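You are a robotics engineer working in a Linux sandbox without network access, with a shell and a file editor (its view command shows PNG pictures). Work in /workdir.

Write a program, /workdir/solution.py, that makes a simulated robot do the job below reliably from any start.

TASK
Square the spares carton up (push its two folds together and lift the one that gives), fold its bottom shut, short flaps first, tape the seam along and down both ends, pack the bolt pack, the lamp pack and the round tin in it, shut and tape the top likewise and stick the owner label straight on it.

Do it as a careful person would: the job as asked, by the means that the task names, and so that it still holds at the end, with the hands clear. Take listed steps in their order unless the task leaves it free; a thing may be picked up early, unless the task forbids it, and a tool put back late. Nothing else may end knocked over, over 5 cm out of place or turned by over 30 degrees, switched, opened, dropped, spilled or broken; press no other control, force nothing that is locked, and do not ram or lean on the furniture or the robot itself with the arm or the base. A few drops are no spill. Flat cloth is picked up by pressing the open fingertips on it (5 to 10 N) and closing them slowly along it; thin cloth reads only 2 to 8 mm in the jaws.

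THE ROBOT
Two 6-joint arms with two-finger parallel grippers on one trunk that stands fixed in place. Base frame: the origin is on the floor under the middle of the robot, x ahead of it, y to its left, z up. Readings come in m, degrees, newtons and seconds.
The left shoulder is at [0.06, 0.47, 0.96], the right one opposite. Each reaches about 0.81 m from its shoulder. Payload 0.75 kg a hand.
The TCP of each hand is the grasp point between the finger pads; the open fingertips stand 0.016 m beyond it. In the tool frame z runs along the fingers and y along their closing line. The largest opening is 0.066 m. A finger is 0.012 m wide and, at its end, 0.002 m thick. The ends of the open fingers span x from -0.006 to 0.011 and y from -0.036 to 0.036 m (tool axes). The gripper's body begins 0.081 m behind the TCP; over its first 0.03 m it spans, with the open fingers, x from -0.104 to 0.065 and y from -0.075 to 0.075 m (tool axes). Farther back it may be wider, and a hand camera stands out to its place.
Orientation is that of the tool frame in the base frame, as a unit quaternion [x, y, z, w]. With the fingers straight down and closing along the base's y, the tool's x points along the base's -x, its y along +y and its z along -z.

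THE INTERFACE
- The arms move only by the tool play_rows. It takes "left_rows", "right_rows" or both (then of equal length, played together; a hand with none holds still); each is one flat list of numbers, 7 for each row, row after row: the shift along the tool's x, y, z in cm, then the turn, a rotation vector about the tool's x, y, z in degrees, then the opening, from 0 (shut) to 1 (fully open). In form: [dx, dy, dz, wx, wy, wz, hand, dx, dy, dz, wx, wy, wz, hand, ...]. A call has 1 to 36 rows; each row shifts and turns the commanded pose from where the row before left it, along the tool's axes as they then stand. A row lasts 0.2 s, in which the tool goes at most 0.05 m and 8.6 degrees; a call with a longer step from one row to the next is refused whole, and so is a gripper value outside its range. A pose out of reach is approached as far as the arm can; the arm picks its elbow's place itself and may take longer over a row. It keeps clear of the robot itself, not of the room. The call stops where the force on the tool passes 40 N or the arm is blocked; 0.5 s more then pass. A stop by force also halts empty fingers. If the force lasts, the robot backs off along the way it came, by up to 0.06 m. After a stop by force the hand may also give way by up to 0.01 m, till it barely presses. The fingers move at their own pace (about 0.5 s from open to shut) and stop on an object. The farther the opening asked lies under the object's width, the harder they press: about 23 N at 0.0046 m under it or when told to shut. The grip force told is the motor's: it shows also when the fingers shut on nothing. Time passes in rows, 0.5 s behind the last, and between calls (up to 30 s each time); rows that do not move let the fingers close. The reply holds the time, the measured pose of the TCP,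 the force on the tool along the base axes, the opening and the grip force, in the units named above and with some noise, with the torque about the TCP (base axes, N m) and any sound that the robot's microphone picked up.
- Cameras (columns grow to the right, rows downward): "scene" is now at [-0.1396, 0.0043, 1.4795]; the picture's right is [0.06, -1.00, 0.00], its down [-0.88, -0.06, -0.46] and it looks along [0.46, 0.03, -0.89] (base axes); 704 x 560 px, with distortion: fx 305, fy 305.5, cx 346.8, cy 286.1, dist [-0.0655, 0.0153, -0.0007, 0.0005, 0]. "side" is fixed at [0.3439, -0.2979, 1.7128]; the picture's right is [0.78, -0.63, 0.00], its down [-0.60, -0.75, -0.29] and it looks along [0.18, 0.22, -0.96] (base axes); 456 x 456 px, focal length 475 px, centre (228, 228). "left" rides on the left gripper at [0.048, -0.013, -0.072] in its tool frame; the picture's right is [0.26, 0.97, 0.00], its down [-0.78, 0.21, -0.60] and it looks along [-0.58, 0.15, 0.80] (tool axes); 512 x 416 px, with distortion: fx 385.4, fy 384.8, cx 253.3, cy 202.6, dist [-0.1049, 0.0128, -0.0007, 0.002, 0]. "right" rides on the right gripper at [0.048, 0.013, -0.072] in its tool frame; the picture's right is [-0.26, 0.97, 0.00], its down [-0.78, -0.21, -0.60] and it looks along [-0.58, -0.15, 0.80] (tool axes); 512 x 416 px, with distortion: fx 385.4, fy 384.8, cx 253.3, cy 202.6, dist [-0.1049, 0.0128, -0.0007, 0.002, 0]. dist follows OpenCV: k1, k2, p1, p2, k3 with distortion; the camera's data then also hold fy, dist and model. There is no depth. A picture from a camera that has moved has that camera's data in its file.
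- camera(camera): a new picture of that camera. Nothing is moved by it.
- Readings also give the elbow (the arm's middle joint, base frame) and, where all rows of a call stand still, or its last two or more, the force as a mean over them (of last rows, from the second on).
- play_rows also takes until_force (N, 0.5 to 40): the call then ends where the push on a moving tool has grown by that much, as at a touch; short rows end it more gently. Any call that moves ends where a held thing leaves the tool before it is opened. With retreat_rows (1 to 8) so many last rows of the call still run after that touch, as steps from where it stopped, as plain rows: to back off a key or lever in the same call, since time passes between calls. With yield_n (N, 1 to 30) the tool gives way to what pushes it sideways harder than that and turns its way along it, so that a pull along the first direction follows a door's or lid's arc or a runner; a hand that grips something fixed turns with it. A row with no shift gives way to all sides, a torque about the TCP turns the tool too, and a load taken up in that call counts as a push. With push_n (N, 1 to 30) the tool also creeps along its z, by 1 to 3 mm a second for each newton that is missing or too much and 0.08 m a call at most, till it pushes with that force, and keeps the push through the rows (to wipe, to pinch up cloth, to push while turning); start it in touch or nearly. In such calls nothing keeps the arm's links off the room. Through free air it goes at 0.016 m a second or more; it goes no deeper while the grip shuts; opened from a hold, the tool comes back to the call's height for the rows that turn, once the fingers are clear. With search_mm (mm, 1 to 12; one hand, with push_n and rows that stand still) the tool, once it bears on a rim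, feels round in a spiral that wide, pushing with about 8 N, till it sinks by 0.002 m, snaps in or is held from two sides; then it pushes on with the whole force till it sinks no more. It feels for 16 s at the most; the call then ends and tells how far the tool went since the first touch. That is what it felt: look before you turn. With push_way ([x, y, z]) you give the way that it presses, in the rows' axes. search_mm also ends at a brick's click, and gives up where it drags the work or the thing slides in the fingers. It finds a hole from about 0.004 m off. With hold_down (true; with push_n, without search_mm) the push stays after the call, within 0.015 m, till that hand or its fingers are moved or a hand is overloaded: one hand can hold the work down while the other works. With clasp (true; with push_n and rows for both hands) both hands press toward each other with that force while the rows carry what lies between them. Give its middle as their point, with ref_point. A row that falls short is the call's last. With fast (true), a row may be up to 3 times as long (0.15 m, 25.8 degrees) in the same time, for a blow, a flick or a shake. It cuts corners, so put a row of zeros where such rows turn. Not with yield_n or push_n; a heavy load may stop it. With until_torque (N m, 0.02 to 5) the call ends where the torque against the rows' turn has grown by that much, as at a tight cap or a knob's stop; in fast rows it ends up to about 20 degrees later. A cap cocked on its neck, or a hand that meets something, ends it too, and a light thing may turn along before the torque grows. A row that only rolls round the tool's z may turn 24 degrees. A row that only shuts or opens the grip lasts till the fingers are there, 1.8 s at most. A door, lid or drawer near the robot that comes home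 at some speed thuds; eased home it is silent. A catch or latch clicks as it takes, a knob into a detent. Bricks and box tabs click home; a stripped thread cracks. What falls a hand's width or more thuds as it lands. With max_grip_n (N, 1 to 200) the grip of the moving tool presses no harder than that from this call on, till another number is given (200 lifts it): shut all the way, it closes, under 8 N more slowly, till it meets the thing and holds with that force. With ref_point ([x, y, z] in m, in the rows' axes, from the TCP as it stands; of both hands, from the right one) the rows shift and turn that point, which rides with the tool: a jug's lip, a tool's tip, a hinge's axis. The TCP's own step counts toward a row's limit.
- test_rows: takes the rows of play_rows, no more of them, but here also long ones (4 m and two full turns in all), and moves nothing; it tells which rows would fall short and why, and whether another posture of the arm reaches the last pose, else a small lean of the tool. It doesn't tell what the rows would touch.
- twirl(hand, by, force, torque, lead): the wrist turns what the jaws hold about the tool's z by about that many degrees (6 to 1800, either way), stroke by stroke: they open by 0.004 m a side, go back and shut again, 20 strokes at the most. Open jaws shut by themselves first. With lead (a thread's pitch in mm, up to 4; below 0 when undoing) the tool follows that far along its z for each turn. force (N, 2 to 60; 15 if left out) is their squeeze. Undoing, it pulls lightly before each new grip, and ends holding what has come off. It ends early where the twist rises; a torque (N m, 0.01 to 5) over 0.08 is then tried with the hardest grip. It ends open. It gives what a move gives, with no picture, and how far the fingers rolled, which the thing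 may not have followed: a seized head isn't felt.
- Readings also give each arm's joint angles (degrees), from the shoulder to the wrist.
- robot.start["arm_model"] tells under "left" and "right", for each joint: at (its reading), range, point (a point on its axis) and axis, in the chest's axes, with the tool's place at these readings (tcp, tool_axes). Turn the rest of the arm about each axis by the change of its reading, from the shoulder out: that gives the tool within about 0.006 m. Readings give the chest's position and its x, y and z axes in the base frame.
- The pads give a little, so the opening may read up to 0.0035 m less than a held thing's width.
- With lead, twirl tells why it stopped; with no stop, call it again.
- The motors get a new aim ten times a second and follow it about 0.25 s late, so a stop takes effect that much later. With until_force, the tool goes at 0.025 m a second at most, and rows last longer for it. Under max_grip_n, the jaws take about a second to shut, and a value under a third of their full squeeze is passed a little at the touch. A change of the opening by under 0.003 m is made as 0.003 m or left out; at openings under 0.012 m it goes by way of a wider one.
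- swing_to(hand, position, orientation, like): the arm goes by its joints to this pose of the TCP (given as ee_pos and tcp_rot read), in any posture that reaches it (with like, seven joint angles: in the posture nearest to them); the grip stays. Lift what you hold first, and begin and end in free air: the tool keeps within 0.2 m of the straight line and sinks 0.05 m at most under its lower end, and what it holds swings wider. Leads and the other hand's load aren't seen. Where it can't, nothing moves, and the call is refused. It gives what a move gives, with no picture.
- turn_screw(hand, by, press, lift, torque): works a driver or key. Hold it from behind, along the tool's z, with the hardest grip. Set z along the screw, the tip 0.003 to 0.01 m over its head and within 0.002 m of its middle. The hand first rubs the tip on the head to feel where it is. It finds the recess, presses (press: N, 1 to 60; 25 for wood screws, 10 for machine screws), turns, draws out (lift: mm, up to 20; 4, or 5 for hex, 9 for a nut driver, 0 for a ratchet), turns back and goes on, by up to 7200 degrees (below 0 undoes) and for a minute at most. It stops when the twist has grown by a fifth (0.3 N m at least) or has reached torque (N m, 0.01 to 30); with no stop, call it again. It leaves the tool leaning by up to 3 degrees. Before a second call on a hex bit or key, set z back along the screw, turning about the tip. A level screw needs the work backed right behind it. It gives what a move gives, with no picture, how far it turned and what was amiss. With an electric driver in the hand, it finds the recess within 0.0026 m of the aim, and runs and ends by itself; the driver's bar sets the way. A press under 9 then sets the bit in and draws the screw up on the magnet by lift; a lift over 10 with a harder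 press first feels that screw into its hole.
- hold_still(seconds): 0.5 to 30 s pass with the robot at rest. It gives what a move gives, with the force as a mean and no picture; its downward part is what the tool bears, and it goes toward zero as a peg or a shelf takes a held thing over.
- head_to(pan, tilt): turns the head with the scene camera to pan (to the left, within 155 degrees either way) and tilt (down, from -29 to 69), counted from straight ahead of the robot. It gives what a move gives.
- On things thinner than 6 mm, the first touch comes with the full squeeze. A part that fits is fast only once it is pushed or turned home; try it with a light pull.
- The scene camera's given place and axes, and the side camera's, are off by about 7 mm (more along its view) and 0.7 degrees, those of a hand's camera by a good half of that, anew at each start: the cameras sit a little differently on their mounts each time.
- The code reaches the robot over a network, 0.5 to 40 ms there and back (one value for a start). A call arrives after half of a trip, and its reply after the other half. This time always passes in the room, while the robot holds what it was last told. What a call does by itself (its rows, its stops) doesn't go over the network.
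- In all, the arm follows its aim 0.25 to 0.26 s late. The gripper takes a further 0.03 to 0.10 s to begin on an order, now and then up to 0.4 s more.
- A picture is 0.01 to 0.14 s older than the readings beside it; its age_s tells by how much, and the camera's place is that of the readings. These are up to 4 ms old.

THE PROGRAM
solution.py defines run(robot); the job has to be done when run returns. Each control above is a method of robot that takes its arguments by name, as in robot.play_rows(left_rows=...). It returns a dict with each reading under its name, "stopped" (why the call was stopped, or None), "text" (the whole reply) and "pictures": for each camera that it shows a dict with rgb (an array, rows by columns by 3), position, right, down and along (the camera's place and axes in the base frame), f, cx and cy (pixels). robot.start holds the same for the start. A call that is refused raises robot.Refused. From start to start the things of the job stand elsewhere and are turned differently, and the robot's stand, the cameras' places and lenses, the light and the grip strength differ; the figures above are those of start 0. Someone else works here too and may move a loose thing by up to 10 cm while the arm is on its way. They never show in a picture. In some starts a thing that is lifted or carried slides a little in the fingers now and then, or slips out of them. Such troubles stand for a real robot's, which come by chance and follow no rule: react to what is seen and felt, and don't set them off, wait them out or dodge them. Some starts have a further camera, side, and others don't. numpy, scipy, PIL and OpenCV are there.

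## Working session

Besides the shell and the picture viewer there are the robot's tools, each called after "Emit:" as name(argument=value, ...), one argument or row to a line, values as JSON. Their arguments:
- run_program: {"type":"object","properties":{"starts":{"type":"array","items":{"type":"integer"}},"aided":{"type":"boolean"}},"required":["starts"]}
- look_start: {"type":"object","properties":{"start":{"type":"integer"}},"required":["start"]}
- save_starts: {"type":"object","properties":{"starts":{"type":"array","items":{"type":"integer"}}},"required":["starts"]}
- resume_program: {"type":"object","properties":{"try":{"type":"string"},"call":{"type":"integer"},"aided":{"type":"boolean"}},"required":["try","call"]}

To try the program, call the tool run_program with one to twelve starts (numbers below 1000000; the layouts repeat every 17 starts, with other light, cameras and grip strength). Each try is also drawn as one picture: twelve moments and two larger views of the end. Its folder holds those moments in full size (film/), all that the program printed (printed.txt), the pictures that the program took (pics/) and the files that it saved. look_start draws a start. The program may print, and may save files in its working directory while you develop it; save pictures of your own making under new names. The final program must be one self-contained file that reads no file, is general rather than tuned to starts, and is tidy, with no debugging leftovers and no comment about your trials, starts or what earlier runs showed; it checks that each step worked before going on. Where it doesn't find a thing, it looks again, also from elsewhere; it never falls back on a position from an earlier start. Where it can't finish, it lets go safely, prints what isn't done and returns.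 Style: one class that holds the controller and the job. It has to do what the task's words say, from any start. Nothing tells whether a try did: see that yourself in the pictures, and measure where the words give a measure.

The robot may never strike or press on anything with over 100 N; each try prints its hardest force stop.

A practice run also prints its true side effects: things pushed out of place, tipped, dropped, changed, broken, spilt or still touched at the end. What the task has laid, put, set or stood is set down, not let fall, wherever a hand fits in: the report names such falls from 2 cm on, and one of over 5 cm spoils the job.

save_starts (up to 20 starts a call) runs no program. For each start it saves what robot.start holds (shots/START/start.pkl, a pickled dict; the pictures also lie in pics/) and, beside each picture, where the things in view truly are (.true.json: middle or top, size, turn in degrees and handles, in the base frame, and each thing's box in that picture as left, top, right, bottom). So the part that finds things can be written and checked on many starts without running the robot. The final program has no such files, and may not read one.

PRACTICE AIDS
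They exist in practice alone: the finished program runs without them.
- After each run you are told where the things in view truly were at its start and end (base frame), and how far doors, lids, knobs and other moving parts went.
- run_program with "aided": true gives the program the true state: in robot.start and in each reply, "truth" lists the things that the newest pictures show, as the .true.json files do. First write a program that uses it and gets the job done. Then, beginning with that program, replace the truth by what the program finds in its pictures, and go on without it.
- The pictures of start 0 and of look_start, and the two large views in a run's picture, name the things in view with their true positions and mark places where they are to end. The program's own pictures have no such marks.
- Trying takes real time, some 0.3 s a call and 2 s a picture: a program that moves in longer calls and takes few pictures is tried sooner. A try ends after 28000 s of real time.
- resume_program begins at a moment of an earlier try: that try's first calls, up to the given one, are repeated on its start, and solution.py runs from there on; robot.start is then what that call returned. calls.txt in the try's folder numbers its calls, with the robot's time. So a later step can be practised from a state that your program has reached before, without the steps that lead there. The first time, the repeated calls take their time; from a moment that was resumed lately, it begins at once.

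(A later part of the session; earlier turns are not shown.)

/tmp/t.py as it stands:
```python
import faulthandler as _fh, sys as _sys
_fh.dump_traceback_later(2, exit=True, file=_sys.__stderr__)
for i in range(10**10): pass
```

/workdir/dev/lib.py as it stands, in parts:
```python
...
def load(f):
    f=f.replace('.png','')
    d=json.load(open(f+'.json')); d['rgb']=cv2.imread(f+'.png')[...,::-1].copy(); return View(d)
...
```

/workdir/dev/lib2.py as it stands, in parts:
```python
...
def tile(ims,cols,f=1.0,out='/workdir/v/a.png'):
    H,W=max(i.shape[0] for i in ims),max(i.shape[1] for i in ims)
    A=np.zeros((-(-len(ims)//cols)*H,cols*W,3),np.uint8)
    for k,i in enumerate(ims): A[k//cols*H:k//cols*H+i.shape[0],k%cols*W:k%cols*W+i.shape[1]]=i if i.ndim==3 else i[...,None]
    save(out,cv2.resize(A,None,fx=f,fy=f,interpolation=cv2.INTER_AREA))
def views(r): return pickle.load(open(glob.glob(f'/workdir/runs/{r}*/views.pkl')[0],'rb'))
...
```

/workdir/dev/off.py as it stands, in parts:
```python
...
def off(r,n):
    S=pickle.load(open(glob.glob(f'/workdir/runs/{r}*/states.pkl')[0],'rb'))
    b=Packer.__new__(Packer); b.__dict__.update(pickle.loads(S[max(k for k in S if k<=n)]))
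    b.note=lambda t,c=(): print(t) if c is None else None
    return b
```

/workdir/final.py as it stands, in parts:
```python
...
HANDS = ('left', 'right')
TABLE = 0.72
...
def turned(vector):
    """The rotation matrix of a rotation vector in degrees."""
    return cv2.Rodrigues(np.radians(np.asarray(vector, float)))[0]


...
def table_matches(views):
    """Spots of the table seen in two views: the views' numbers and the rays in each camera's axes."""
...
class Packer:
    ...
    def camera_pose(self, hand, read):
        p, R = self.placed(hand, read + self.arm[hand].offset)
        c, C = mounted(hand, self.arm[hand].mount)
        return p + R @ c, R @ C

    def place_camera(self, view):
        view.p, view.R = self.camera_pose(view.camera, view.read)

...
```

```bash
cd /workdir; cp final.py fallback_085.py; ls runs/085_start202 runs/085_start202/pics runs/085_start200/film; cat dev/lib2.py | head -60; grep -n -i "stop" runs/085_start204/calls.txt | cut -c1-260 | head -20; head -5 runs/085_start204/calls.txt | cut -c1-300
```

```text
runs/085_start200/film:
00_0s.png
01_57s.png
02_107s.png
03_216s.png
04_337s.png
05_375s.png
06_423s.png
07_481s.png
08_556s.png
09_610s.png
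10_659s.png
11_677s.png

runs/085_start202:
calls.txt
film
film.png
pics
printed.txt
solution.py

runs/085_start202/pics:
000_left.json
000_left.png
000_right.json
000_right.png
000_scene.json
000_scene.png
000_side.json
000_side.png
003_scene.json
003_scene.png
006_left.json
006_left.png
007_right.json
007_right.png
009_left.json
009_left.png
010_right.json
010_right.png
012_left.json
012_left.png
013_right.json
013_right.png
016_left.json
016_left.png
017_right.json
017_right.png
019_left.json
019_left.png
020_right.json
020_right.png
023_left.json
023_left.png
024_right.json
024_right.png
026_left.json
026_left.png
027_right.json
027_right.png
029_left.json
029_left.png
030_right.json
030_right.png
033_left.json
033_left.png
034_right.json
034_right.png
import json,glob,os,sys,pickle,time
for f in sorted(glob.glob('/workdir/src/[a-c]*.py')): exec(compile(open(f).read(),f,'exec'))
np.set_printoptions(precision=4, suppress=True, linewidth=200)
def save(f,a): cv2.imwrite(f,a[...,::-1] if a.ndim==3 else a)
exec(open('/workdir/dev/truth.py').read())
EDGES12=[(i,j) for i in range(8) for j in range(i) if bin(i^j).count('1')==1]
def draw(v,bodies,col=(255,0,0),im=None,s=2,gain=1.3):
    if im is None: im=cv2.resize(np.clip(v.rgb*gain,0,255).astype(np.uint8),None,fx=s,fy=s,interpolation=cv2.INTER_CUBIC)
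    for b in bodies:
        c=corners_of(b)
        for i,j in EDGES12:
            P=np.linspace(c[i],c[j],12); P=P[(P-v.p)@v.R[:,2]>.02]
            if len(P)>1: cv2.polylines(im,[(((project(v,P)+.5)*s-.5)*8).round().astype(np.int32)],False,col,1,cv2.LINE_AA,3)
    return im
def tile(ims,cols,f=1.0,out='/workdir/v/a.png'):
    H,W=max(i.shape[0] for i in ims),max(i.shape[1] for i in ims)
    A=np.zeros((-(-len(ims)//cols)*H,cols*W,3),np.uint8)
    for k,i in enumerate(ims): A[k//cols*H:k//cols*H+i.shape[0],k%cols*W:k%cols*W+i.shape[1]]=i if i.ndim==3 else i[...,None]
    save(out,cv2.resize(A,None,fx=f,fy=f,interpolation=cv2.INTER_AREA))
def views(r): return pickle.load(open(glob.glob(f'/workdir/runs/{r}*/views.pkl')[0],'rb'))
def state(r,n=9999):
    S=pickle.load(open(glob.glob(f'/workdir/runs/{r}*/states.pkl')[0],'rb')); return pickle.loads(S[max(k for k in S if k<=n)])
def shot(s):
    P = pickle.load(open(f'/workdir/shots/{s}/start.pkl','rb'))['pictures']; T={}
    for f in glob.glob(f'/workdir/shots/{s}/pics/*.true.json'):
        for t in json.load(open(f))['things']: T[t['name'].replace('spares carton','').strip()]=t
    return {k:view_of(p) for k,p in P.items()}, T
1 1.2 s head_to
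2 5.0 s play_rows
3 5.0 s camera
4 10.4 s play_rows
5 10.4 s camera
```

View /workdir/runs/085_start204/film.png

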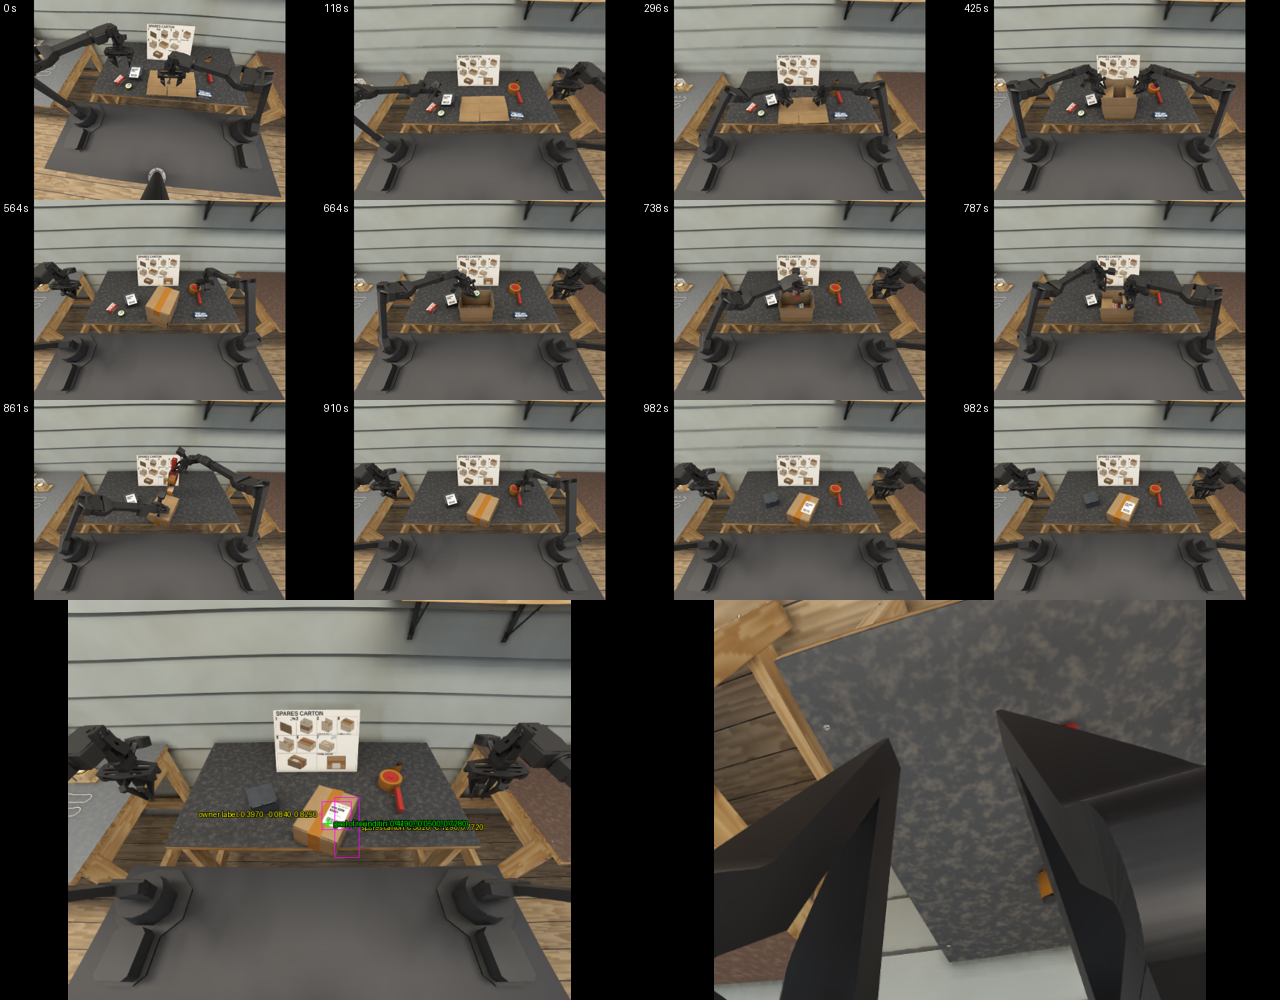

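```bash
cd /workdir && cat dev/w.py && cat dev/dev.py | head -90 && cat dev/off.py && ./mk dev/w.py
```

```text
WATCH = ['round tin', 'lamp pack', 'bolt pack', 'owner label']
def main(b):
    b.work()
    b.see('end', ['scene'])
QUIET = True

import pickle, time, traceback
np.set_printoptions(precision=4, suppress=True, linewidth=200)
DOWN = frame(-Z, Y)
class Spy:
    def __init__(self, robot, n=0):
        self.r, self.n, self.start, self.Refused = robot, n, robot.start, robot.Refused
        self.truth = robot.start.get('truth', [])
    def __getattr__(self, name):
        f = getattr(self.r, name)
        def g(**k):
            r = f(**k)
            self.n += 1
            self.truth = r.get('truth', self.truth)
            extra = [l for l in r['text'].split('\n') if l and not l.startswith(('t:', 'left_', 'right_', 'left joints', 'right joints', 'chest', 'head', 'taken', 'stops so far'))]
            if extra: print(f'   #{self.n}', ' / '.join(extra).replace(' (the readings are from after the stop); the commanded pose is now the measured one', '')[:200])
            return r
        return g

class Dev(Packer):
    def __init__(self, robot, resume=None, call=0):
        Packer.__init__(self, Spy(robot, call))
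        self.states = {}
        if resume:
            import glob
            S = pickle.load(open(glob.glob(f'/workdir/runs/{resume}*/states.pkl')[0], 'rb'))
            k = max(n for n in S if n <= call)
            self.__dict__.update(pickle.loads(S[k]))
            self.states = {n: v for n, v in S.items() if n <= k}
            for a in self.arm.values(): a.__dict__.setdefault('held', np.zeros((0, 3))); a.__dict__.setdefault('nose', np.zeros(3))
    def keep(self):
        self.states[self.robot.n] = pickle.dumps({k: v for k, v in self.__dict__.items() if k not in ('robot', 'reply', 'states') and not k.startswith('_') and not callable(v)})
    def play(self, paths, **o):
        r = Packer.play(self, paths, **o)
        self.keep()
        return r
    def move(self, speed=0.15, spin=35.0, options=None, **goals):
        try:
            return Packer.move(self, speed, spin, options, **goals)
        except RuntimeError:
            for h, g in goals.items():
                print('   from', h, self.arm[h].q.round())
                for w in (g if isinstance(g, list) else [g])[:14]:
                    q = self.solve(h, w.p, w.R); print('   ', w.p, None if q is None else q.round())
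            raise
    def look(self, camera):
        v = Packer.look(self, camera)
        v.truth, v.n = self.T(), self.robot.n
        v.tools = {h: self.pose(h) for h in HANDS}
        self._views = getattr(self, '_views', []) + [v]
        return v
    def T(self):
        return {t['name'].replace('spares carton', '').strip(): t for t in self.robot.truth}
    def see(self, tag, cams=(), hands=HANDS):
        for c in cams: self.robot.camera(camera=c) if c == 'side' else self.look(c)
        T = self.T()
        s = f"#{self.robot.n} {tag}"
        for h in hands:
            p, R = self.pose(h)
            s += f" {h[0].upper()}{(p*1000).round().astype(int)}e{((p-self.aim(h)[0])*1000).round().astype(int)}F{np.round(self.force(h)).astype(int)}w{self.width(h)*1000:.0f}"
        c = true_box(T)
        if c: s += ' | ' + show(c)
        s += ' ' + ' '.join(''.join(w[0] for w in n.split()[:2]) + f"{t['now']:.0f}" for n, t in sorted(T.items()) if 'flap' in n and abs(t['now']) > 1.5)
        for n in WATCH:
            if n in T and np.abs(np.subtract(T[n]['centre'], LAST.get(n, 0))).max() > .002:
                LAST[n] = T[n]['centre']; s += f" {n[:4]}{(np.array(T[n]['centre'])*1000).round().astype(int)}y{T[n]['yaw']:.0f}"
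        print(' '.join(s.split()).replace('[ ', '['), flush=True)
        self.keep()
        return T

def run(robot):
    b = Dev(robot, *RESUME)
    try:
        main(b)
    except Exception:
        print(''.join(traceback.format_exc().splitlines(True)[-12:]))
    pickle.dump(b.states, open('states.pkl', 'wb'))
    b.keep(); pickle.dump(b.states, open('states.pkl', 'wb'))
    pickle.dump(getattr(b, '_views', []), open('views.pkl', 'wb'))
    if QUIET: print('\n' * 3000)
RESUME = ()
WATCH = ()
LAST = {}
QUIET = False
def peek(b, hand, eye, target, tag='v'):
    best = None
    for a in range(0, 360, 20):
        w = looking(hand, np.array(eye, float), target, rz(a) @ X + 0.01 * Z)
        q = b.solve(hand, w.p, w.R)
        if margin(q) > 3:
import glob,pickle,time,traceback
exec(''.join(open(f).read() for f in sorted(glob.glob('/workdir/src/[a-y]*.py'))))
np.set_printoptions(precision=3, suppress=True, linewidth=200)
def off(r,n):
    S=pickle.load(open(glob.glob(f'/workdir/runs/{r}*/states.pkl')[0],'rb'))
    b=Packer.__new__(Packer); b.__dict__.update(pickle.loads(S[max(k for k in S if k<=n)]))
    b.note=lambda t,c=(): print(t) if c is None else None
    return b
```

Emit:
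run_program(
  starts=[202,204],
  aided=true,
)

```text
start 202: the program ran to its end; ended at 38 s after 33 calls; force stops 0; side effects: none; picture: runs/086_start202/film.png
truly, at the start (base frame, m): spares carton middle [0.495, 0.05, 0.722], turned -90.0 degrees; bolt pack middle [0.391, 0.249, 0.737], turned 104.0 degrees; spares carton inside top [0.45, 0.05, 0.808], turned -90.0 degrees; lamp pack middle [0.383, -0.32, 0.74], turned -93.0 degrees; round tin middle [0.432, 0.443, 0.735], turned -144.0 degrees; owner label middle [0.535, 0.265, 0.795], turned -90.0 degrees; label feeder middle [0.561, 0.265, 0.757], turned -90.0 degrees; spares carton left bottom flap middle [0.405, 0.085, 0.729], turned to 0.0 degrees (shut 90.0, open 0.0); spares carton back bottom flap middle [0.401, -0.12, 0.732], turned to 0.0 degrees (shut 90.0, open 0.0); spares carton left wall middle [0.495, 0.085, 0.729], turned to 2.0 degrees (shut 90.0, open 0.0); spares carton right bottom flap middle [0.405, -0.155, 0.725], turned to -0.0 degrees (shut 90.0, open 0.0); spares carton front bottom flap middle [0.401, 0.05, 0.722], turned to 0.0 degrees (shut 90.0, open 0.0); spares carton left top flap middle [0.585, 0.085, 0.729], turned to 0.0 degrees (shut 90.0, open 0.0); spares carton back wall middle [0.495, -0.12, 0.732], turned to 178.0 degrees (shut 90.0, open 0.0); spares carton right wall middle [0.495, -0.155, 0.725], turned to 2.0 degrees (shut 90.0, open 0.0); spares carton front top flap middle [0.589, 0.05, 0.722], turned to 0.0 degrees (shut 90.0, open 0.0)
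truly, at the end (base frame, m): bolt pack middle [0.391, 0.249, 0.737], turned 104.0 degrees; spares carton inside top [0.45, 0.05, 0.808], turned -90.0 degrees; lamp pack middle [0.383, -0.32, 0.74], turned -93.0 degrees; round tin middle [0.432, 0.443, 0.735], turned -144.0 degrees; owner label middle [0.535, 0.265, 0.795], turned -90.0 degrees; red tape gun middle [0.569, -0.371, 0.749], turned 10.0 degrees; label feeder middle [0.561, 0.265, 0.757], turned -90.0 degrees
truly, parts that move: spares carton left bottom flap turns from 90 (shut) to 0 (open) degrees: 0 at the start, 0 to 0 on the way, 0 at the end; spares carton back bottom flap turns from 90 (shut) to 0 (open) degrees: 0 at the start, 0 to 0 on the way, 0 at the end; spares carton left wall turns from 90 (shut) to 0 (open) degrees: 2 at the start, 2 to 2 on the way, 2 at the end; spares carton right bottom flap turns from 90 (shut) to 0 (open) degrees: -0 at the start, -0 to -0 on the way, -0 at the end; spares carton front bottom flap turns from 90 (shut) to 0 (open) degrees: 0 at the start, 0 to 0 on the way, 0 at the end; spares carton left top flap turns from 90 (shut) to 0 (open) degrees: 0 at the start, 0 to 0 on the way, 0 at the end; spares carton back wall turns from 90 (shut) to 0 (open) degrees: 178 at the start, 178 to 178 on the way, 178 at the end; spares carton right wall turns from 90 (shut) to 0 (open) degrees: 2 at the start, 2 to 2 on the way, 2 at the end

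start 204: the program ran to its end; ended at 847 s after 396 calls; force stops 1, the hardest at 40 N; side effects: none; picture: runs/086_start204/film.png
truly, at the start (base frame, m): spares carton middle [0.477, 0.029, 0.722], turned -89.0 degrees; bolt pack middle [0.457, 0.393, 0.737], turned 155.0 degrees; spares carton inside top [0.432, 0.028, 0.808], turned -89.0 degrees; lamp pack middle [0.377, -0.319, 0.74], turned -97.0 degrees; round tin middle [0.397, 0.298, 0.735], turned -112.0 degrees; owner label middle [0.508, 0.259, 0.795], turned -90.0 degrees; spares carton front bottom flap middle [0.383, 0.027, 0.722], turned to 0.0 degrees (shut 90.0, open 0.0); spares carton left bottom flap middle [0.386, 0.063, 0.729], turned to 0.0 degrees (shut 90.0, open 0.0); spares carton back bottom flap middle [0.386, -0.143, 0.732], turned to 0.0 degrees (shut 90.0, open 0.0); spares carton left wall middle [0.476, 0.064, 0.729], turned to 2.0 degrees (shut 90.0, open 0.0); spares carton back wall middle [0.48, -0.141, 0.732], turned to 178.0 degrees (shut 90.0, open 0.0); label feeder middle [0.534, 0.259, 0.757], turned -90.0 degrees; spares carton front top flap middle [0.571, 0.03, 0.722], turned to 0.0 degrees (shut 90.0, open 0.0); spares carton left top flap middle [0.566, 0.065, 0.729], turned to 0.0 degrees (shut 90.0, open 0.0); spares carton back top flap middle [0.573, -0.14, 0.732], turned to 0.0 degrees (shut 90.0, open 0.0)
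truly, at the end (base frame, m): spares carton middle [0.384, -0.127, 0.772], turned 155.0 degrees; bolt pack middle [0.423, -0.003, 0.743], turned -114.0 degrees; spares carton inside top [0.42, -0.048, 0.728], turned 155.0 degrees; lamp pack middle [0.47, -0.041, 0.747], turned -115.0 degrees; round tin middle [0.504, -0.086, 0.743], turned -135.0 degrees; owner label middle [0.403, -0.083, 0.825], turned -115.0 degrees; label feeder middle [0.534, 0.259, 0.757], turned -90.0 degrees
truly, parts that move: spares carton front bottom flap turns from 90 (shut) to 0 (open) degrees: 0 at the start, -0.2 to 90.5 on the way, 90 at the end; spares carton left bottom flap turns from 90 (shut) to 0 (open) degrees: 0 at the start, -0.3 to 172 on the way, 89.7 at the end; spares carton back bottom flap turns from 90 (shut) to 0 (open) degrees: 0 at the start, -19.4 to 90.4 on the way, 90 at the end; spares carton left wall turns from 90 (shut) to 0 (open) degrees: 2 at the start, 2 to 97.6 on the way, 89.2 at the end; spares carton back wall turns from 90 (shut) to 0 (open) degrees: 178 at the start, 82.4 to 178 on the way, 90.8 at the end; spares carton front top flap turns from 90 (shut) to 0 (open) degrees: 0 at the start, -0.4 to 90.3 on the way, 90.3 at the end; spares carton left top flap turns from 90 (shut) to 0 (open) degrees: 0 at the start, -2 to 124.1 on the way, 90 at the end; spares carton back top flap turns from 90 (shut) to 0 (open) degrees: 0 at the start, -1.1 to 90.4 on the way, 90.2 at the end
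```

```bash
cd /workdir && ./mkfinal >/dev/null; python3 dev/t.py 086_start202 0 | cut -c1-260 | head; echo ======; python3 dev/t.py 086_start204 0 95 | grep -v "q 0.[6-9]" | cut -c1-240 | head -70; echo =====;  python3 dev/t.py 084_start51 0 95 | grep -v "q 0.[6-9]" | cut -c1-240 | head -60
```

```text
== 086_start202
Traceback (most recent call last):
part()
self.calibrate_arms(views)
raise RuntimeError('the hand cameras disagree about the table')
RuntimeError: the hand cameras disagree about the table
Stopped as the hand cameras disagree about the table. Not done: looking the table over squaring the carton up folding the bottom shut taping the bottom packing folding the top shut taping the top labelling
#33 end roun[432 443 735]y-144 lamp[383 -320 740]y-93 bolt[391 249 737]y104 owne[535 265 795]y-90
======
== 086_start204
#33 seen roun[397 298 735]y-112 lamp[377 -319 740]y-97 bolt[457 393 737]y155 owne[508 259 795]y-90
leaflet [828.3 -10.8 -0.2] q 1.00 c 0.83
label [508.4 257.7 0.2] q 1.00 c 0.99
chose left room -0.0001 cost 0.0037
chose left room 0.0018 cost 0.0037
chose left room -0.0041 cost 0.0037
chose left room -0.0049 cost 0.0037
chose left room 0.0035 cost 0.0037
chose left room -0.0088 cost 0.0037
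chose right room 0.0010 cost 0.0048
chose left room -0.0107 cost 0.0032
chose right room 0.0014 cost 0.0048
chose left room -0.0030 cost 0.0037
chose left room -0.0136 cost 0.0037
chose right room 0.0041 cost 0.0027
chose right room -0.0083 cost 0.0048
chose right room -0.0075 cost 0.0027
chose right room 0.0024 cost 0.0027
chose right room -0.0188 cost 0.0009
chose right room -0.0092 cost 0.0027
chose right room 0.0008 cost 0.0027
chose right room -0.0097 cost 0.0021
chose right room -0.0081 cost 0.0021
chose right room 0.0007 cost 0.0018
chose left room -0.0001 cost 0.0037
#36 dragged L[465 86 747]e[2 1 1]F[11 -8 3]w40 R[471 -196 749]e[3 -1 3]F[9 3 4]w40 | C[469 -54 727] h91 r-0 t90 s2
chose left room 0.0017 cost 0.0027
chose left room 0.0048 cost 0.0037
chose left room 0.0018 cost 0.0037
chose left room 0.0013 cost 0.0037
chose left room -0.0070 cost 0.0037
chose right room -0.0002 cost 0.0048
chose left room -0.0045 cost 0.0037
chose right room -0.0008 cost 0.0048
chose left room -0.0104 cost 0.0037
chose left room -0.0042 cost 0.0037
chose left room -0.0109 cost 0.0039
chose right room -0.0092 cost 0.0048
chose right room 0.0044 cost 0.0027
chose right room -0.0075 cost 0.0027
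chose left room -0.0160 cost 0.0037
chose right room 0.0027 cost 0.0027
chose right room -0.0187 cost 0.0009
chose right room -0.0085 cost 0.0027
chose right room 0.0011 cost 0.0027
chose right room -0.0076 cost 0.0009
chose right room -0.0059 cost 0.0009
chose right room 0.0014 cost 0.0027
chose left room 0.0017 cost 0.0027
chose left room 0.0017 cost 0.0027
#41 swung L[453 174 819]e[-3 1 -3]F[-2 0 3]w0
#51 pushed L[460 170 735]e[4 5 3]F[-16 29 21]w0 R[444 -219 744]e[-15 47 4]F[-4 -5 0]w46 | C[463 -6 727] h89 r-0 t90 s2
#52 stopped in row 3 (left hand): force 40 N
#52 gave R[447 -220 751]e[0 0 0]F[-2 -2 2]w46
#53 55 L[460 168 738]e[4 1 6]F[-1 6 12]w0 R[457 -186 876]e[-2 11 5]F[-7 -6 0]w46 owne[508 259 797]y-90
#56 seen L[456 169 840]e[-1 -2 8]F[3 -4 -5]w0 R[461 -216 975]e[2 0 4]F[2 1 -4]w46 owne[508 259 795]y-90
#57 swung L[475 279 881]e[-5 2 -7]F[0 -2 -5]w0
chose left room -0.0076 cost 0.0045
chose left room -0.0127 cost 0.0032
chose left room -0.0027 cost 0.0037
chose left room -0.0043 cost 0.0037
chose left room -0.0199 cost 0.0037
chose left room -0.0110 cost 0.0027
chose right room 0.0036 cost 0.0027
chose right room -0.0033 cost 0.0048
chose left room -0.0153 cost 0.0037
chose right room -0.0092 cost 0.0009
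chose left room 0.0018 cost 0.0037
chose right room 0.0025 cost 0.0027
=====
== 084_start51
#33 seen roun[397 298 735]y-112 lamp[377 -319 740]y-97 bolt[457 393 737]y155 owne[508 259 795]y-90
leaflet [828.8 -11.2 0. ] q 1.00 c 0.78
label [507.7 257.4 0.3] q 1.00 c 0.97
lamp pack [ 390.4 -328.7 58.5] q 0.32 c 0.17
lamp pack [ 390.7 -328.7 58.4] q 0.31 c 0.17
lamp pack by left: [450. 0. 0.] q 0.00 c 0.00
lamp pack by left: [450. 0. 0.] q 0.00 c 0.00
lamp pack by left: [450. 0. 0.] q 0.00 c 0.00
lamp pack by right: [450. 0. 0.] q 0.00 c 0.00
chose left room -0.0000 cost 0.0037
chose left room 0.0018 cost 0.0037
chose left room -0.0042 cost 0.0037
chose left room -0.0043 cost 0.0037
chose left room -0.0094 cost 0.0037
chose left room 0.0042 cost 0.0037
chose right room -0.0000 cost 0.0048
chose left room -0.0113 cost 0.0032
chose right room -0.0003 cost 0.0048
chose left room -0.0142 cost 0.0037
chose left room -0.0027 cost 0.0037
chose right room 0.0050 cost 0.0027
chose right room -0.0088 cost 0.0048
chose right room -0.0092 cost 0.0009
chose right room 0.0034 cost 0.0027
chose right room -0.0187 cost 0.0009
chose right room -0.0082 cost 0.0027
chose right room 0.0017 cost 0.0027
chose right room -0.0081 cost 0.0021
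chose right room -0.0065 cost 0.0021
chose right room 0.0017 cost 0.0018
chose left room -0.0000 cost 0.0037
#49 dragged L[466 88 746]e[3 3 0]F[11 -8 3]w40 R[471 -197 749]e[4 -3 3]F[9 3 5]w40 | C[467 -55 727] h91 r0 t90 s2
chose left room 0.0018 cost 0.0027
chose left room 0.0018 cost 0.0027
chose left room 0.0007 cost 0.0037
chose left room 0.0006 cost 0.0037
chose right room -0.0016 cost 0.0048
chose left room -0.0086 cost 0.0027
chose right room -0.0025 cost 0.0048
chose left room -0.0060 cost 0.0037
chose left room -0.0110 cost 0.0037
chose left room -0.0050 cost 0.0037
chose left room -0.0132 cost 0.0027
chose right room -0.0117 cost 0.0048
chose right room -0.0088 cost 0.0009
chose left room -0.0171 cost 0.0037
chose right room 0.0039 cost 0.0027
chose right room -0.0187 cost 0.0009
chose right room -0.0075 cost 0.0027
chose right room 0.0026 cost 0.0027
chose right room -0.0046 cost 0.0009
chose right room -0.0029 cost 0.0009
chose right room 0.0025 cost 0.0027
chose left room 0.0018 cost 0.0027
chose left room 0.0018 cost 0.0027
#54 swung L[452 177 817]e[-4 4 -5]F[-2 4 3]w0
#62 pushed L[460 167 736]e[4 2 4]F[-17 28 21]w0 R[442 -219 745]e[-14 48 5]F[-3 -3 0]w46 | C[463 -6 727] h90 r0 t90 s2
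#63 stopped in row 1 (left hand): force 40 N
#66 swung L[456 287 884]e[-4 2 -6]F[0 0 -6]w0
```

```bash
cd /workdir && cat > /tmp/c.py <<'E'
exec(open('/workdir/dev/lib2.py').read())
V=[v for v in views('086_start202') if v.camera!='scene']
print(len(V))
first,second,r1,r2=table_matches(V)
import collections
print(sorted(collections.Counter(zip(first.tolist(),second.tolist())).items()))
tile([np.clip(v.rgb*1.3,0,255).astype(np.uint8) for v in V],6,0.42)
E
rm -f v/a.png; timeout 200 python3 /tmp/c.py
```

```text
18
[((1, 0), 31), ((2, 0), 35), ((3, 0), 30), ((3, 1), 39), ((3, 2), 19), ((5, 0), 14), ((5, 3), 26), ((6, 0), 32), ((6, 2), 26), ((7, 0), 36), ((7, 1), 22), ((7, 2), 32), ((7, 3), 39), ((7, 4), 15), ((7, 6), 35), ((8, 0), 33), ((8, 2), 29), ((8, 3), 18), ((8, 6), 29), ((8, 7), 31), ((9, 0), 35), ((9, 1), 27), ((9, 2), 38), ((9, 3), 31), ((9, 6), 40), ((9, 7), 35), ((9, 8), 31), ((10, 2), 15), ((10, 4), 24), ((10, 9), 15), ((11, 3), 18), ((11, 5), 36), ((11, 7), 14), ((11, 8), 18), ((12, 0), 17), ((12, 2), 22), ((12, 4), 37), ((12, 7), 15), ((12, 10), 33), ((13, 5), 38), ((13, 11), 36), ((14, 0), 38), ((14, 2), 24), ((14, 4), 36), ((14, 6), 24), ((14, 7), 30), ((14, 8), 37), ((14, 9), 39), ((14, 10), 25), ((14, 12), 34), ((15, 0), 27), ((15, 1), 24), ((15, 3), 40), ((15, 5), 36), ((15, 6), 32), ((15, 7), 28), ((15, 8), 24), ((15, 9), 32), ((15, 11), 18), ((15, 13), 31), ((16, 4), 37), ((16, 7), 15), ((16, 10), 32), ((16, 12), 39), ((16, 14), 40), ((17, 5), 39), ((17, 11), 37), ((17, 13), 39), ((17, 15), 38)]
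```

View /workdir/v/a.png

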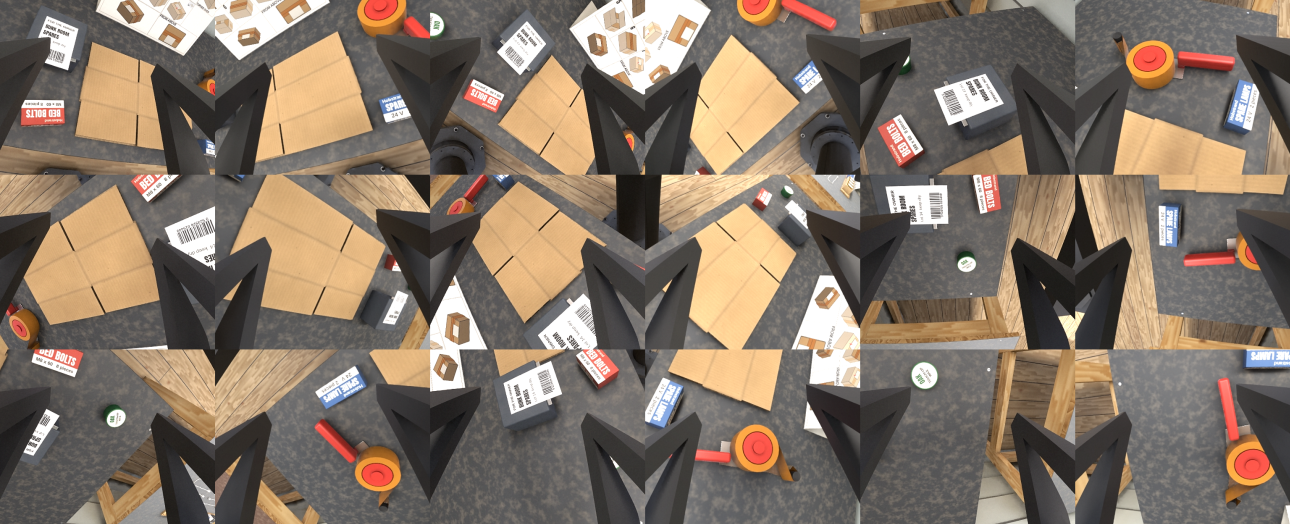

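```bash
cd /workdir && cat > /tmp/c.py <<'E'
import sys
exec(open('/workdir/dev/off.py').read())
def views(r): return pickle.load(open(glob.glob(f'/workdir/runs/{r}*/views.pkl')[0],'rb'))
for r in sys.argv[1:]:
    b=off(r,0 if 0 else 5)
    V=[v for v in views(r) if v.camera!='scene'][:18]
    for a in b.arm.values(): a.offset,a.mount,a.shift=np.zeros(6),np.zeros(6),np.zeros(3)
    for v in V: b.place_camera(v)
    first,second,ray1,ray2=table_matches(V)
    spread = np.tile([1, 0.5, 0.5, 3, 3, 3, 0.005, 0.005, 0.005, 0.3, 0.3, 0.3, 0.001, 0.001, 0.002], 2)
    def misfit(x):
        for hand, values in zip(HANDS, np.split(x * spread, 2)):
            b.arm[hand].offset, b.arm[hand].mount, b.arm[hand].shift = np.split(values, [6, 12])
        p, R = (np.array(a) for a in zip(*(b.camera_pose(view.camera, view.read) for view in V)))
        def spot(k, ray):
            d = np.einsum('nij,nj->ni', R[k], ray)
            return (p[k] + d * ((TABLE - p[k, 2]) / d[:, 2])[:, None])[:, :2]
        return np.concatenate([(spot(first, ray1) - spot(second, ray2)).ravel() / 0.002, x])
    x=np.zeros(30); print(r,len(first),'start',2*np.median(np.abs(misfit(x))).round(2))
    for scale,n in ((10,12),(.5,12),(.5,40),(.5,100)):
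        t=time.time(); s=least_squares(misfit,x,loss='soft_l1',f_scale=scale,max_nfev=n); x=s.x
        print(' ',scale,n,s.nfev,s.status,'miss mm',(2*np.median(np.abs(misfit(x)))).round(2),'t',round(time.time()-t,1))
    print('  ',(x*spread).reshape(2,15)*([1]*6+[1000]*3+[1]*3+[1000]*3))
    m=2*np.linalg.norm(misfit(x)[:-30].reshape(-1,2),axis=1)
    print('   per view',[round(float(np.median(m[(first==k)|(second==k)])),1) for k in range(18)])
    print('   age', [round(getattr(v,'age',0),2) for v in V][:3], V[0].K[0,0], V[1].K[0,0], V[0].dist, V[1].dist)
E
timeout 500 python3 /tmp/c.py 086_start202 086_start204 084_start32 084_start27
```

```text
086_start202 2041 start 24.68
  10 12 10 2 miss mm 1.93 t 0.6
  0.5 12 5 2 miss mm 1.72 t 0.3
  0.5 40 5 2 miss mm 1.72 t 0.2
  0.5 100 9 3 miss mm 1.72 t 0.1
   [[ 1.186 -0.179  0.299 -3.299  2.29  -0.334  1.254  1.12  -1.503 -0.436 -0.167 -0.001 -0.365 -2.015 -0.695]
 [-1.644  0.474 -0.069  2.078  5.007 -2.182 -1.82   0.426  0.385  0.466 -0.082 -0.015  0.365  2.02   1.845]]
   per view [2.9, 4.8, 2.5, 1.9, 2.7, 2.4, 2.5, 2.3, 3.4, 2.6, 8.3, 2.4, 5.0, 4.8, 3.4, 3.5, 3.7, 4.2]
   age [0, 0, 0] 385.4 385.4 [-0.105  0.013 -0.001  0.002  0.   ] [-0.105  0.013 -0.001  0.002  0.   ]
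086_start204 1917 start 10.26
  10 12 7 2 miss mm 0.5 t 0.4
  0.5 12 4 2 miss mm 0.49 t 0.3
  0.5 40 3 2 miss mm 0.49 t 0.1
  0.5 100 8 2 miss mm 0.49 t 0.1
   [[-0.238  0.191 -0.369  0.944  0.44   2.197 -3.076 -2.2    0.173  0.054 -0.334 -0.006  0.043 -0.734  0.376]
 [ 1.045  0.    -0.099 -3.242  0.236  0.089  0.336  3.437 -0.26   0.028 -0.344 -0.005 -0.043  0.734 -1.654]]
   per view [0.7, 0.9, 0.7, 0.8, 0.8, 1.1, 0.7, 0.8, 0.8, 0.9, 0.9, 1.7, 0.6, 1.4, 0.7, 1.1, 0.7, 1.4]
   age [0, 0, 0] 385.4 385.4 [-0.105  0.013 -0.001  0.002  0.   ] [-0.105  0.013 -0.001  0.002  0.   ]
084_start32 1319 start 22.8
  10 12 12 2 miss mm 0.48 t 0.7
  0.5 12 4 2 miss mm 0.47 t 0.2
  0.5 40 8 2 miss mm 0.47 t 0.2
  0.5 100 4 2 miss mm 0.47 t 0.2
   [[ 1.731  0.437 -0.001 -3.276  1.953 -0.474 -0.4    2.707  1.27  -0.012 -0.527 -0.001 -0.048  2.31   2.536]
 [-1.21   0.391 -0.028  2.149  4.804 -1.372  6.118  4.696 -3.961 -0.341  0.441 -0.015  0.048 -2.31   2.023]]
   per view [0.8, 1.7, 0.8, 2.3, 0.8, 0.8, 0.8, 0.9, 0.9, 0.9, 0.8, 0.8, 0.7, 0.7, 0.7, 0.9, 0.7, 0.7]
   age [0, 0, 0] 385.4 385.4 [-0.105  0.013 -0.001  0.002  0.   ] [-0.105  0.013 -0.001  0.002  0.   ]
084_start27 2675 start 19.42
  10 12 10 2 miss mm 0.85 t 0.6
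  0.5 12 4 2 miss mm 0.81 t 0.2
  0.5 40 8 2 miss mm 0.81 t 0.2
  0.5 100 2 2 miss mm 0.81 t 0.1
   [[ 0.327  0.595 -0.581 -1.881  0.576  0.185  3.173  2.712  0.499 -0.64  -0.111 -0.009 -0.036  2.185 -0.703]
 [-0.741 -0.126 -0.164  3.546 -0.341 -1.42  -0.741 -1.643 -1.294  0.263  0.674 -0.006  0.036 -2.18   0.725]]
   per view [2.0, 1.1, 1.4, 1.4, 1.4, 1.3, 1.8, 1.1, 1.6, 1.1, 2.2, 1.4, 1.6, 1.0, 1.8, 1.1, 1.6, 1.0]
   age [0, 0, 0] 385.4 385.4 [-0.105  0.013 -0.001  0.002  0.   ] [-0.105  0.013 -0.001  0.002  0.   ]
```

```bash
cd /workdir && cat > /tmp/c2.py <<'E'
import sys
exec(open('/workdir/dev/off.py').read())
def views(r): return pickle.load(open(glob.glob(f'/workdir/runs/{r}*/views.pkl')[0],'rb'))
for r in sys.argv[1:]:
    b=off(r,5)
    V=[v for v in views(r) if v.camera!='scene'][:18]
    for a in b.arm.values(): a.offset,a.mount,a.shift=np.zeros(6),np.zeros(6),np.zeros(3)
    for v in V: b.place_camera(v)
    first,second,ray1,ray2=table_matches(V)
    hand=np.array([HANDS.index(v.camera) for v in V])
    for mode in ('none','lens','view','table'):
        spread = np.concatenate([np.tile([1, 0.5, 0.5, 3, 3, 3, 0.005, 0.005, 0.005, 0.3, 0.3, 0.3, 0.001, 0.001, 0.002], 2),
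            {'none':[],'lens':[.02,.02,.02,.02]*2,'view':[.3]*54,'table':[.02,.02,.02]}[mode]])
        def misfit(x):
            z=x*spread
            for h, values in zip(HANDS, np.split(z[:30], 2)):
                b.arm[h].offset, b.arm[h].mount, b.arm[h].shift = np.split(values, [6, 12])
            p, R = (np.array(a) for a in zip(*(b.camera_pose(view.camera, view.read) for view in V)))
            if mode=='view': R=np.array([Q@turned(w) for Q,w in zip(R,z[30:].reshape(-1,3))])
            def spot(k, ray):
                if mode=='lens':
                    L=z[30:].reshape(2,4)[hand[k]]; xy=ray[:,:2]/ray[:,2:]
                    ray=np.column_stack([xy*(1+L[:,:1]+L[:,1:2]*(xy**2).sum(1)[:,None])+L[:,2:],np.ones(len(xy))])
                d = np.einsum('nij,nj->ni', R[k], ray)
                s=(p[k] + d * ((TABLE - p[k, 2]) / d[:, 2])[:, None])
                if mode=='table':
                    h=TABLE+z[30]+z[31]*(s[:,0]-.5)+z[32]*s[:,1]; s=(p[k] + d * ((h - p[k, 2]) / d[:, 2])[:, None])
                return s[:, :2]
            return np.concatenate([(spot(first, ray1) - spot(second, ray2)).ravel() / 0.002, x])
        x=np.zeros(len(spread))
        for scale in (10,.5): x=least_squares(misfit,x,loss='soft_l1',f_scale=scale,max_nfev=15).x
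        print(r,mode,'miss mm',(2*np.median(np.abs(misfit(x)))).round(2),(x*spread)[30:].round(3) if mode!='view' else np.linalg.norm((x*spread)[30:].reshape(-1,3),axis=1).round(1))
        if mode=='lens': print('  ',(x*spread)[:30].reshape(2,15)*([1]*6+[1000]*3+[1]*3+[1000]*3))
E
timeout 550 python3 /tmp/c2.py 086_start202 086_start204 084_start32 084_start27; cat runs/086_start202/pics/006_left.json | head -c 900; echo; cat runs/086_start202/pics/007_right.json | head -c 900
```

```text
086_start202 none miss mm 1.72 []
086_start202 lens miss mm 1.6 [ 0.014 -0.016  0.018 -0.019 -0.002 -0.023  0.006 -0.013]
   [[ 1.253 -0.418  0.45  -3.255  2.256 -0.612 -3.941 -1.021  0.366 -0.115 -0.949  0.011 -0.25  -0.661 -1.999]
 [-1.604  0.416 -0.021  2.097  4.976 -2.082 -0.759 -1.89  -4.256  0.543 -0.48  -0.008  0.25   0.662  2.656]]
086_start202 view miss mm 0.29 [0.9 0.8 0.1 0.2 0.2 0.1 0.3 0.3 0.3 0.1 0.9 0.3 0.9 0.6 0.5 0.5 0.4 0.7]
086_start202 table miss mm 1.67 [-0.002  0.002 -0.004]
086_start204 none miss mm 0.49 []
086_start204 lens miss mm 0.47 [ 0.002 -0.002 -0.001  0.003 -0.011  0.005  0.     0.005]
   [[-0.261  0.16  -0.359  0.949  0.449  2.196 -2.893 -1.994  0.821  0.067 -0.237 -0.006  0.045 -0.55   0.009]
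 [ 1.079 -0.115 -0.072 -3.269  0.228  0.119  3.459  4.274 -3.124 -0.04  -0.186 -0.004 -0.045  0.55  -1.999]]
086_start204 view miss mm 0.33 [0.  0.2 0.  0.1 0.1 0.1 0.1 0.1 0.1 0.1 0.1 0.1 0.  0.2 0.1 0.1 0.1 0.1]
086_start204 table miss mm 0.49 [ 0.001 -0.     0.   ]
084_start32 none miss mm 0.47 []
084_start32 lens miss mm 0.46 [-0.001  0.002  0.001 -0.004 -0.003 -0.001  0.001  0.006]
   [[ 1.735  0.471 -0.008 -3.277  1.954 -0.461 -0.756  2.409  0.66  -0.005 -0.668 -0.    -0.048  2.356  2.736]
 [-1.197  0.378 -0.041  2.156  4.822 -1.402  8.269  4.819 -4.562 -0.37   0.626 -0.016  0.048 -2.357  1.874]]
084_start32 view miss mm 0.33 [0.2 0.2 0.1 0.1 0.1 0.  0.2 0.4 0.1 0.2 0.1 0.1 0.1 0.1 0.1 0.1 0.1 0.2]
084_start32 table miss mm 0.43 [-0.002 -0.006 -0.004]
084_start27 none miss mm 0.81 []
084_start27 lens miss mm 0.77 [-0.01   0.011  0.004 -0.005  0.    -0.006 -0.001 -0.001]
   [[ 0.325  0.527 -0.551 -1.901  0.541  0.133  3.851  1.604 -2.853 -0.542 -0.217 -0.008 -0.032  2.402 -0.442]
 [-0.756 -0.215 -0.125  3.541 -0.356 -1.455 -0.494 -1.67  -1.857  0.193  0.637 -0.006  0.032 -2.395  0.293]]
084_start27 view miss mm 0.25 [0.5 0.2 0.2 0.2 0.1 0.1 0.3 0.1 0.4 0.1 0.3 0.3 0.3 0.2 0.1 0.2 0.5 0.2]
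084_start27 table miss mm 0.66 [ 0.002 -0.003 -0.007]
{"position": [0.3158, 0.2818, 1.0908], "right": [0.1397, -0.8587, 0.4931], "down": [-0.9156, -0.3016, -0.2658], "along": [0.377, -0.4143, -0.8284], "f": 385.4, "cx": 253.3, "cy": 202.6, "fy": 384.8, "dist": [-0.1049, 0.0128, -0.0007, 0.002, 0], "model": "radial", "age_s": 0.128}
{"position": [0.3141, -0.2781, 1.0918], "right": [-0.141, -0.8553, -0.4987], "down": [-0.9171, 0.3026, -0.2596], "along": [0.373, 0.4208, -0.827], "f": 385.4, "cx": 253.3, "cy": 202.6, "fy": 384.8, "dist": [-0.1049, 0.0128, -0.0007, 0.002, 0], "model": "radial", "age_s": 0.137}
```

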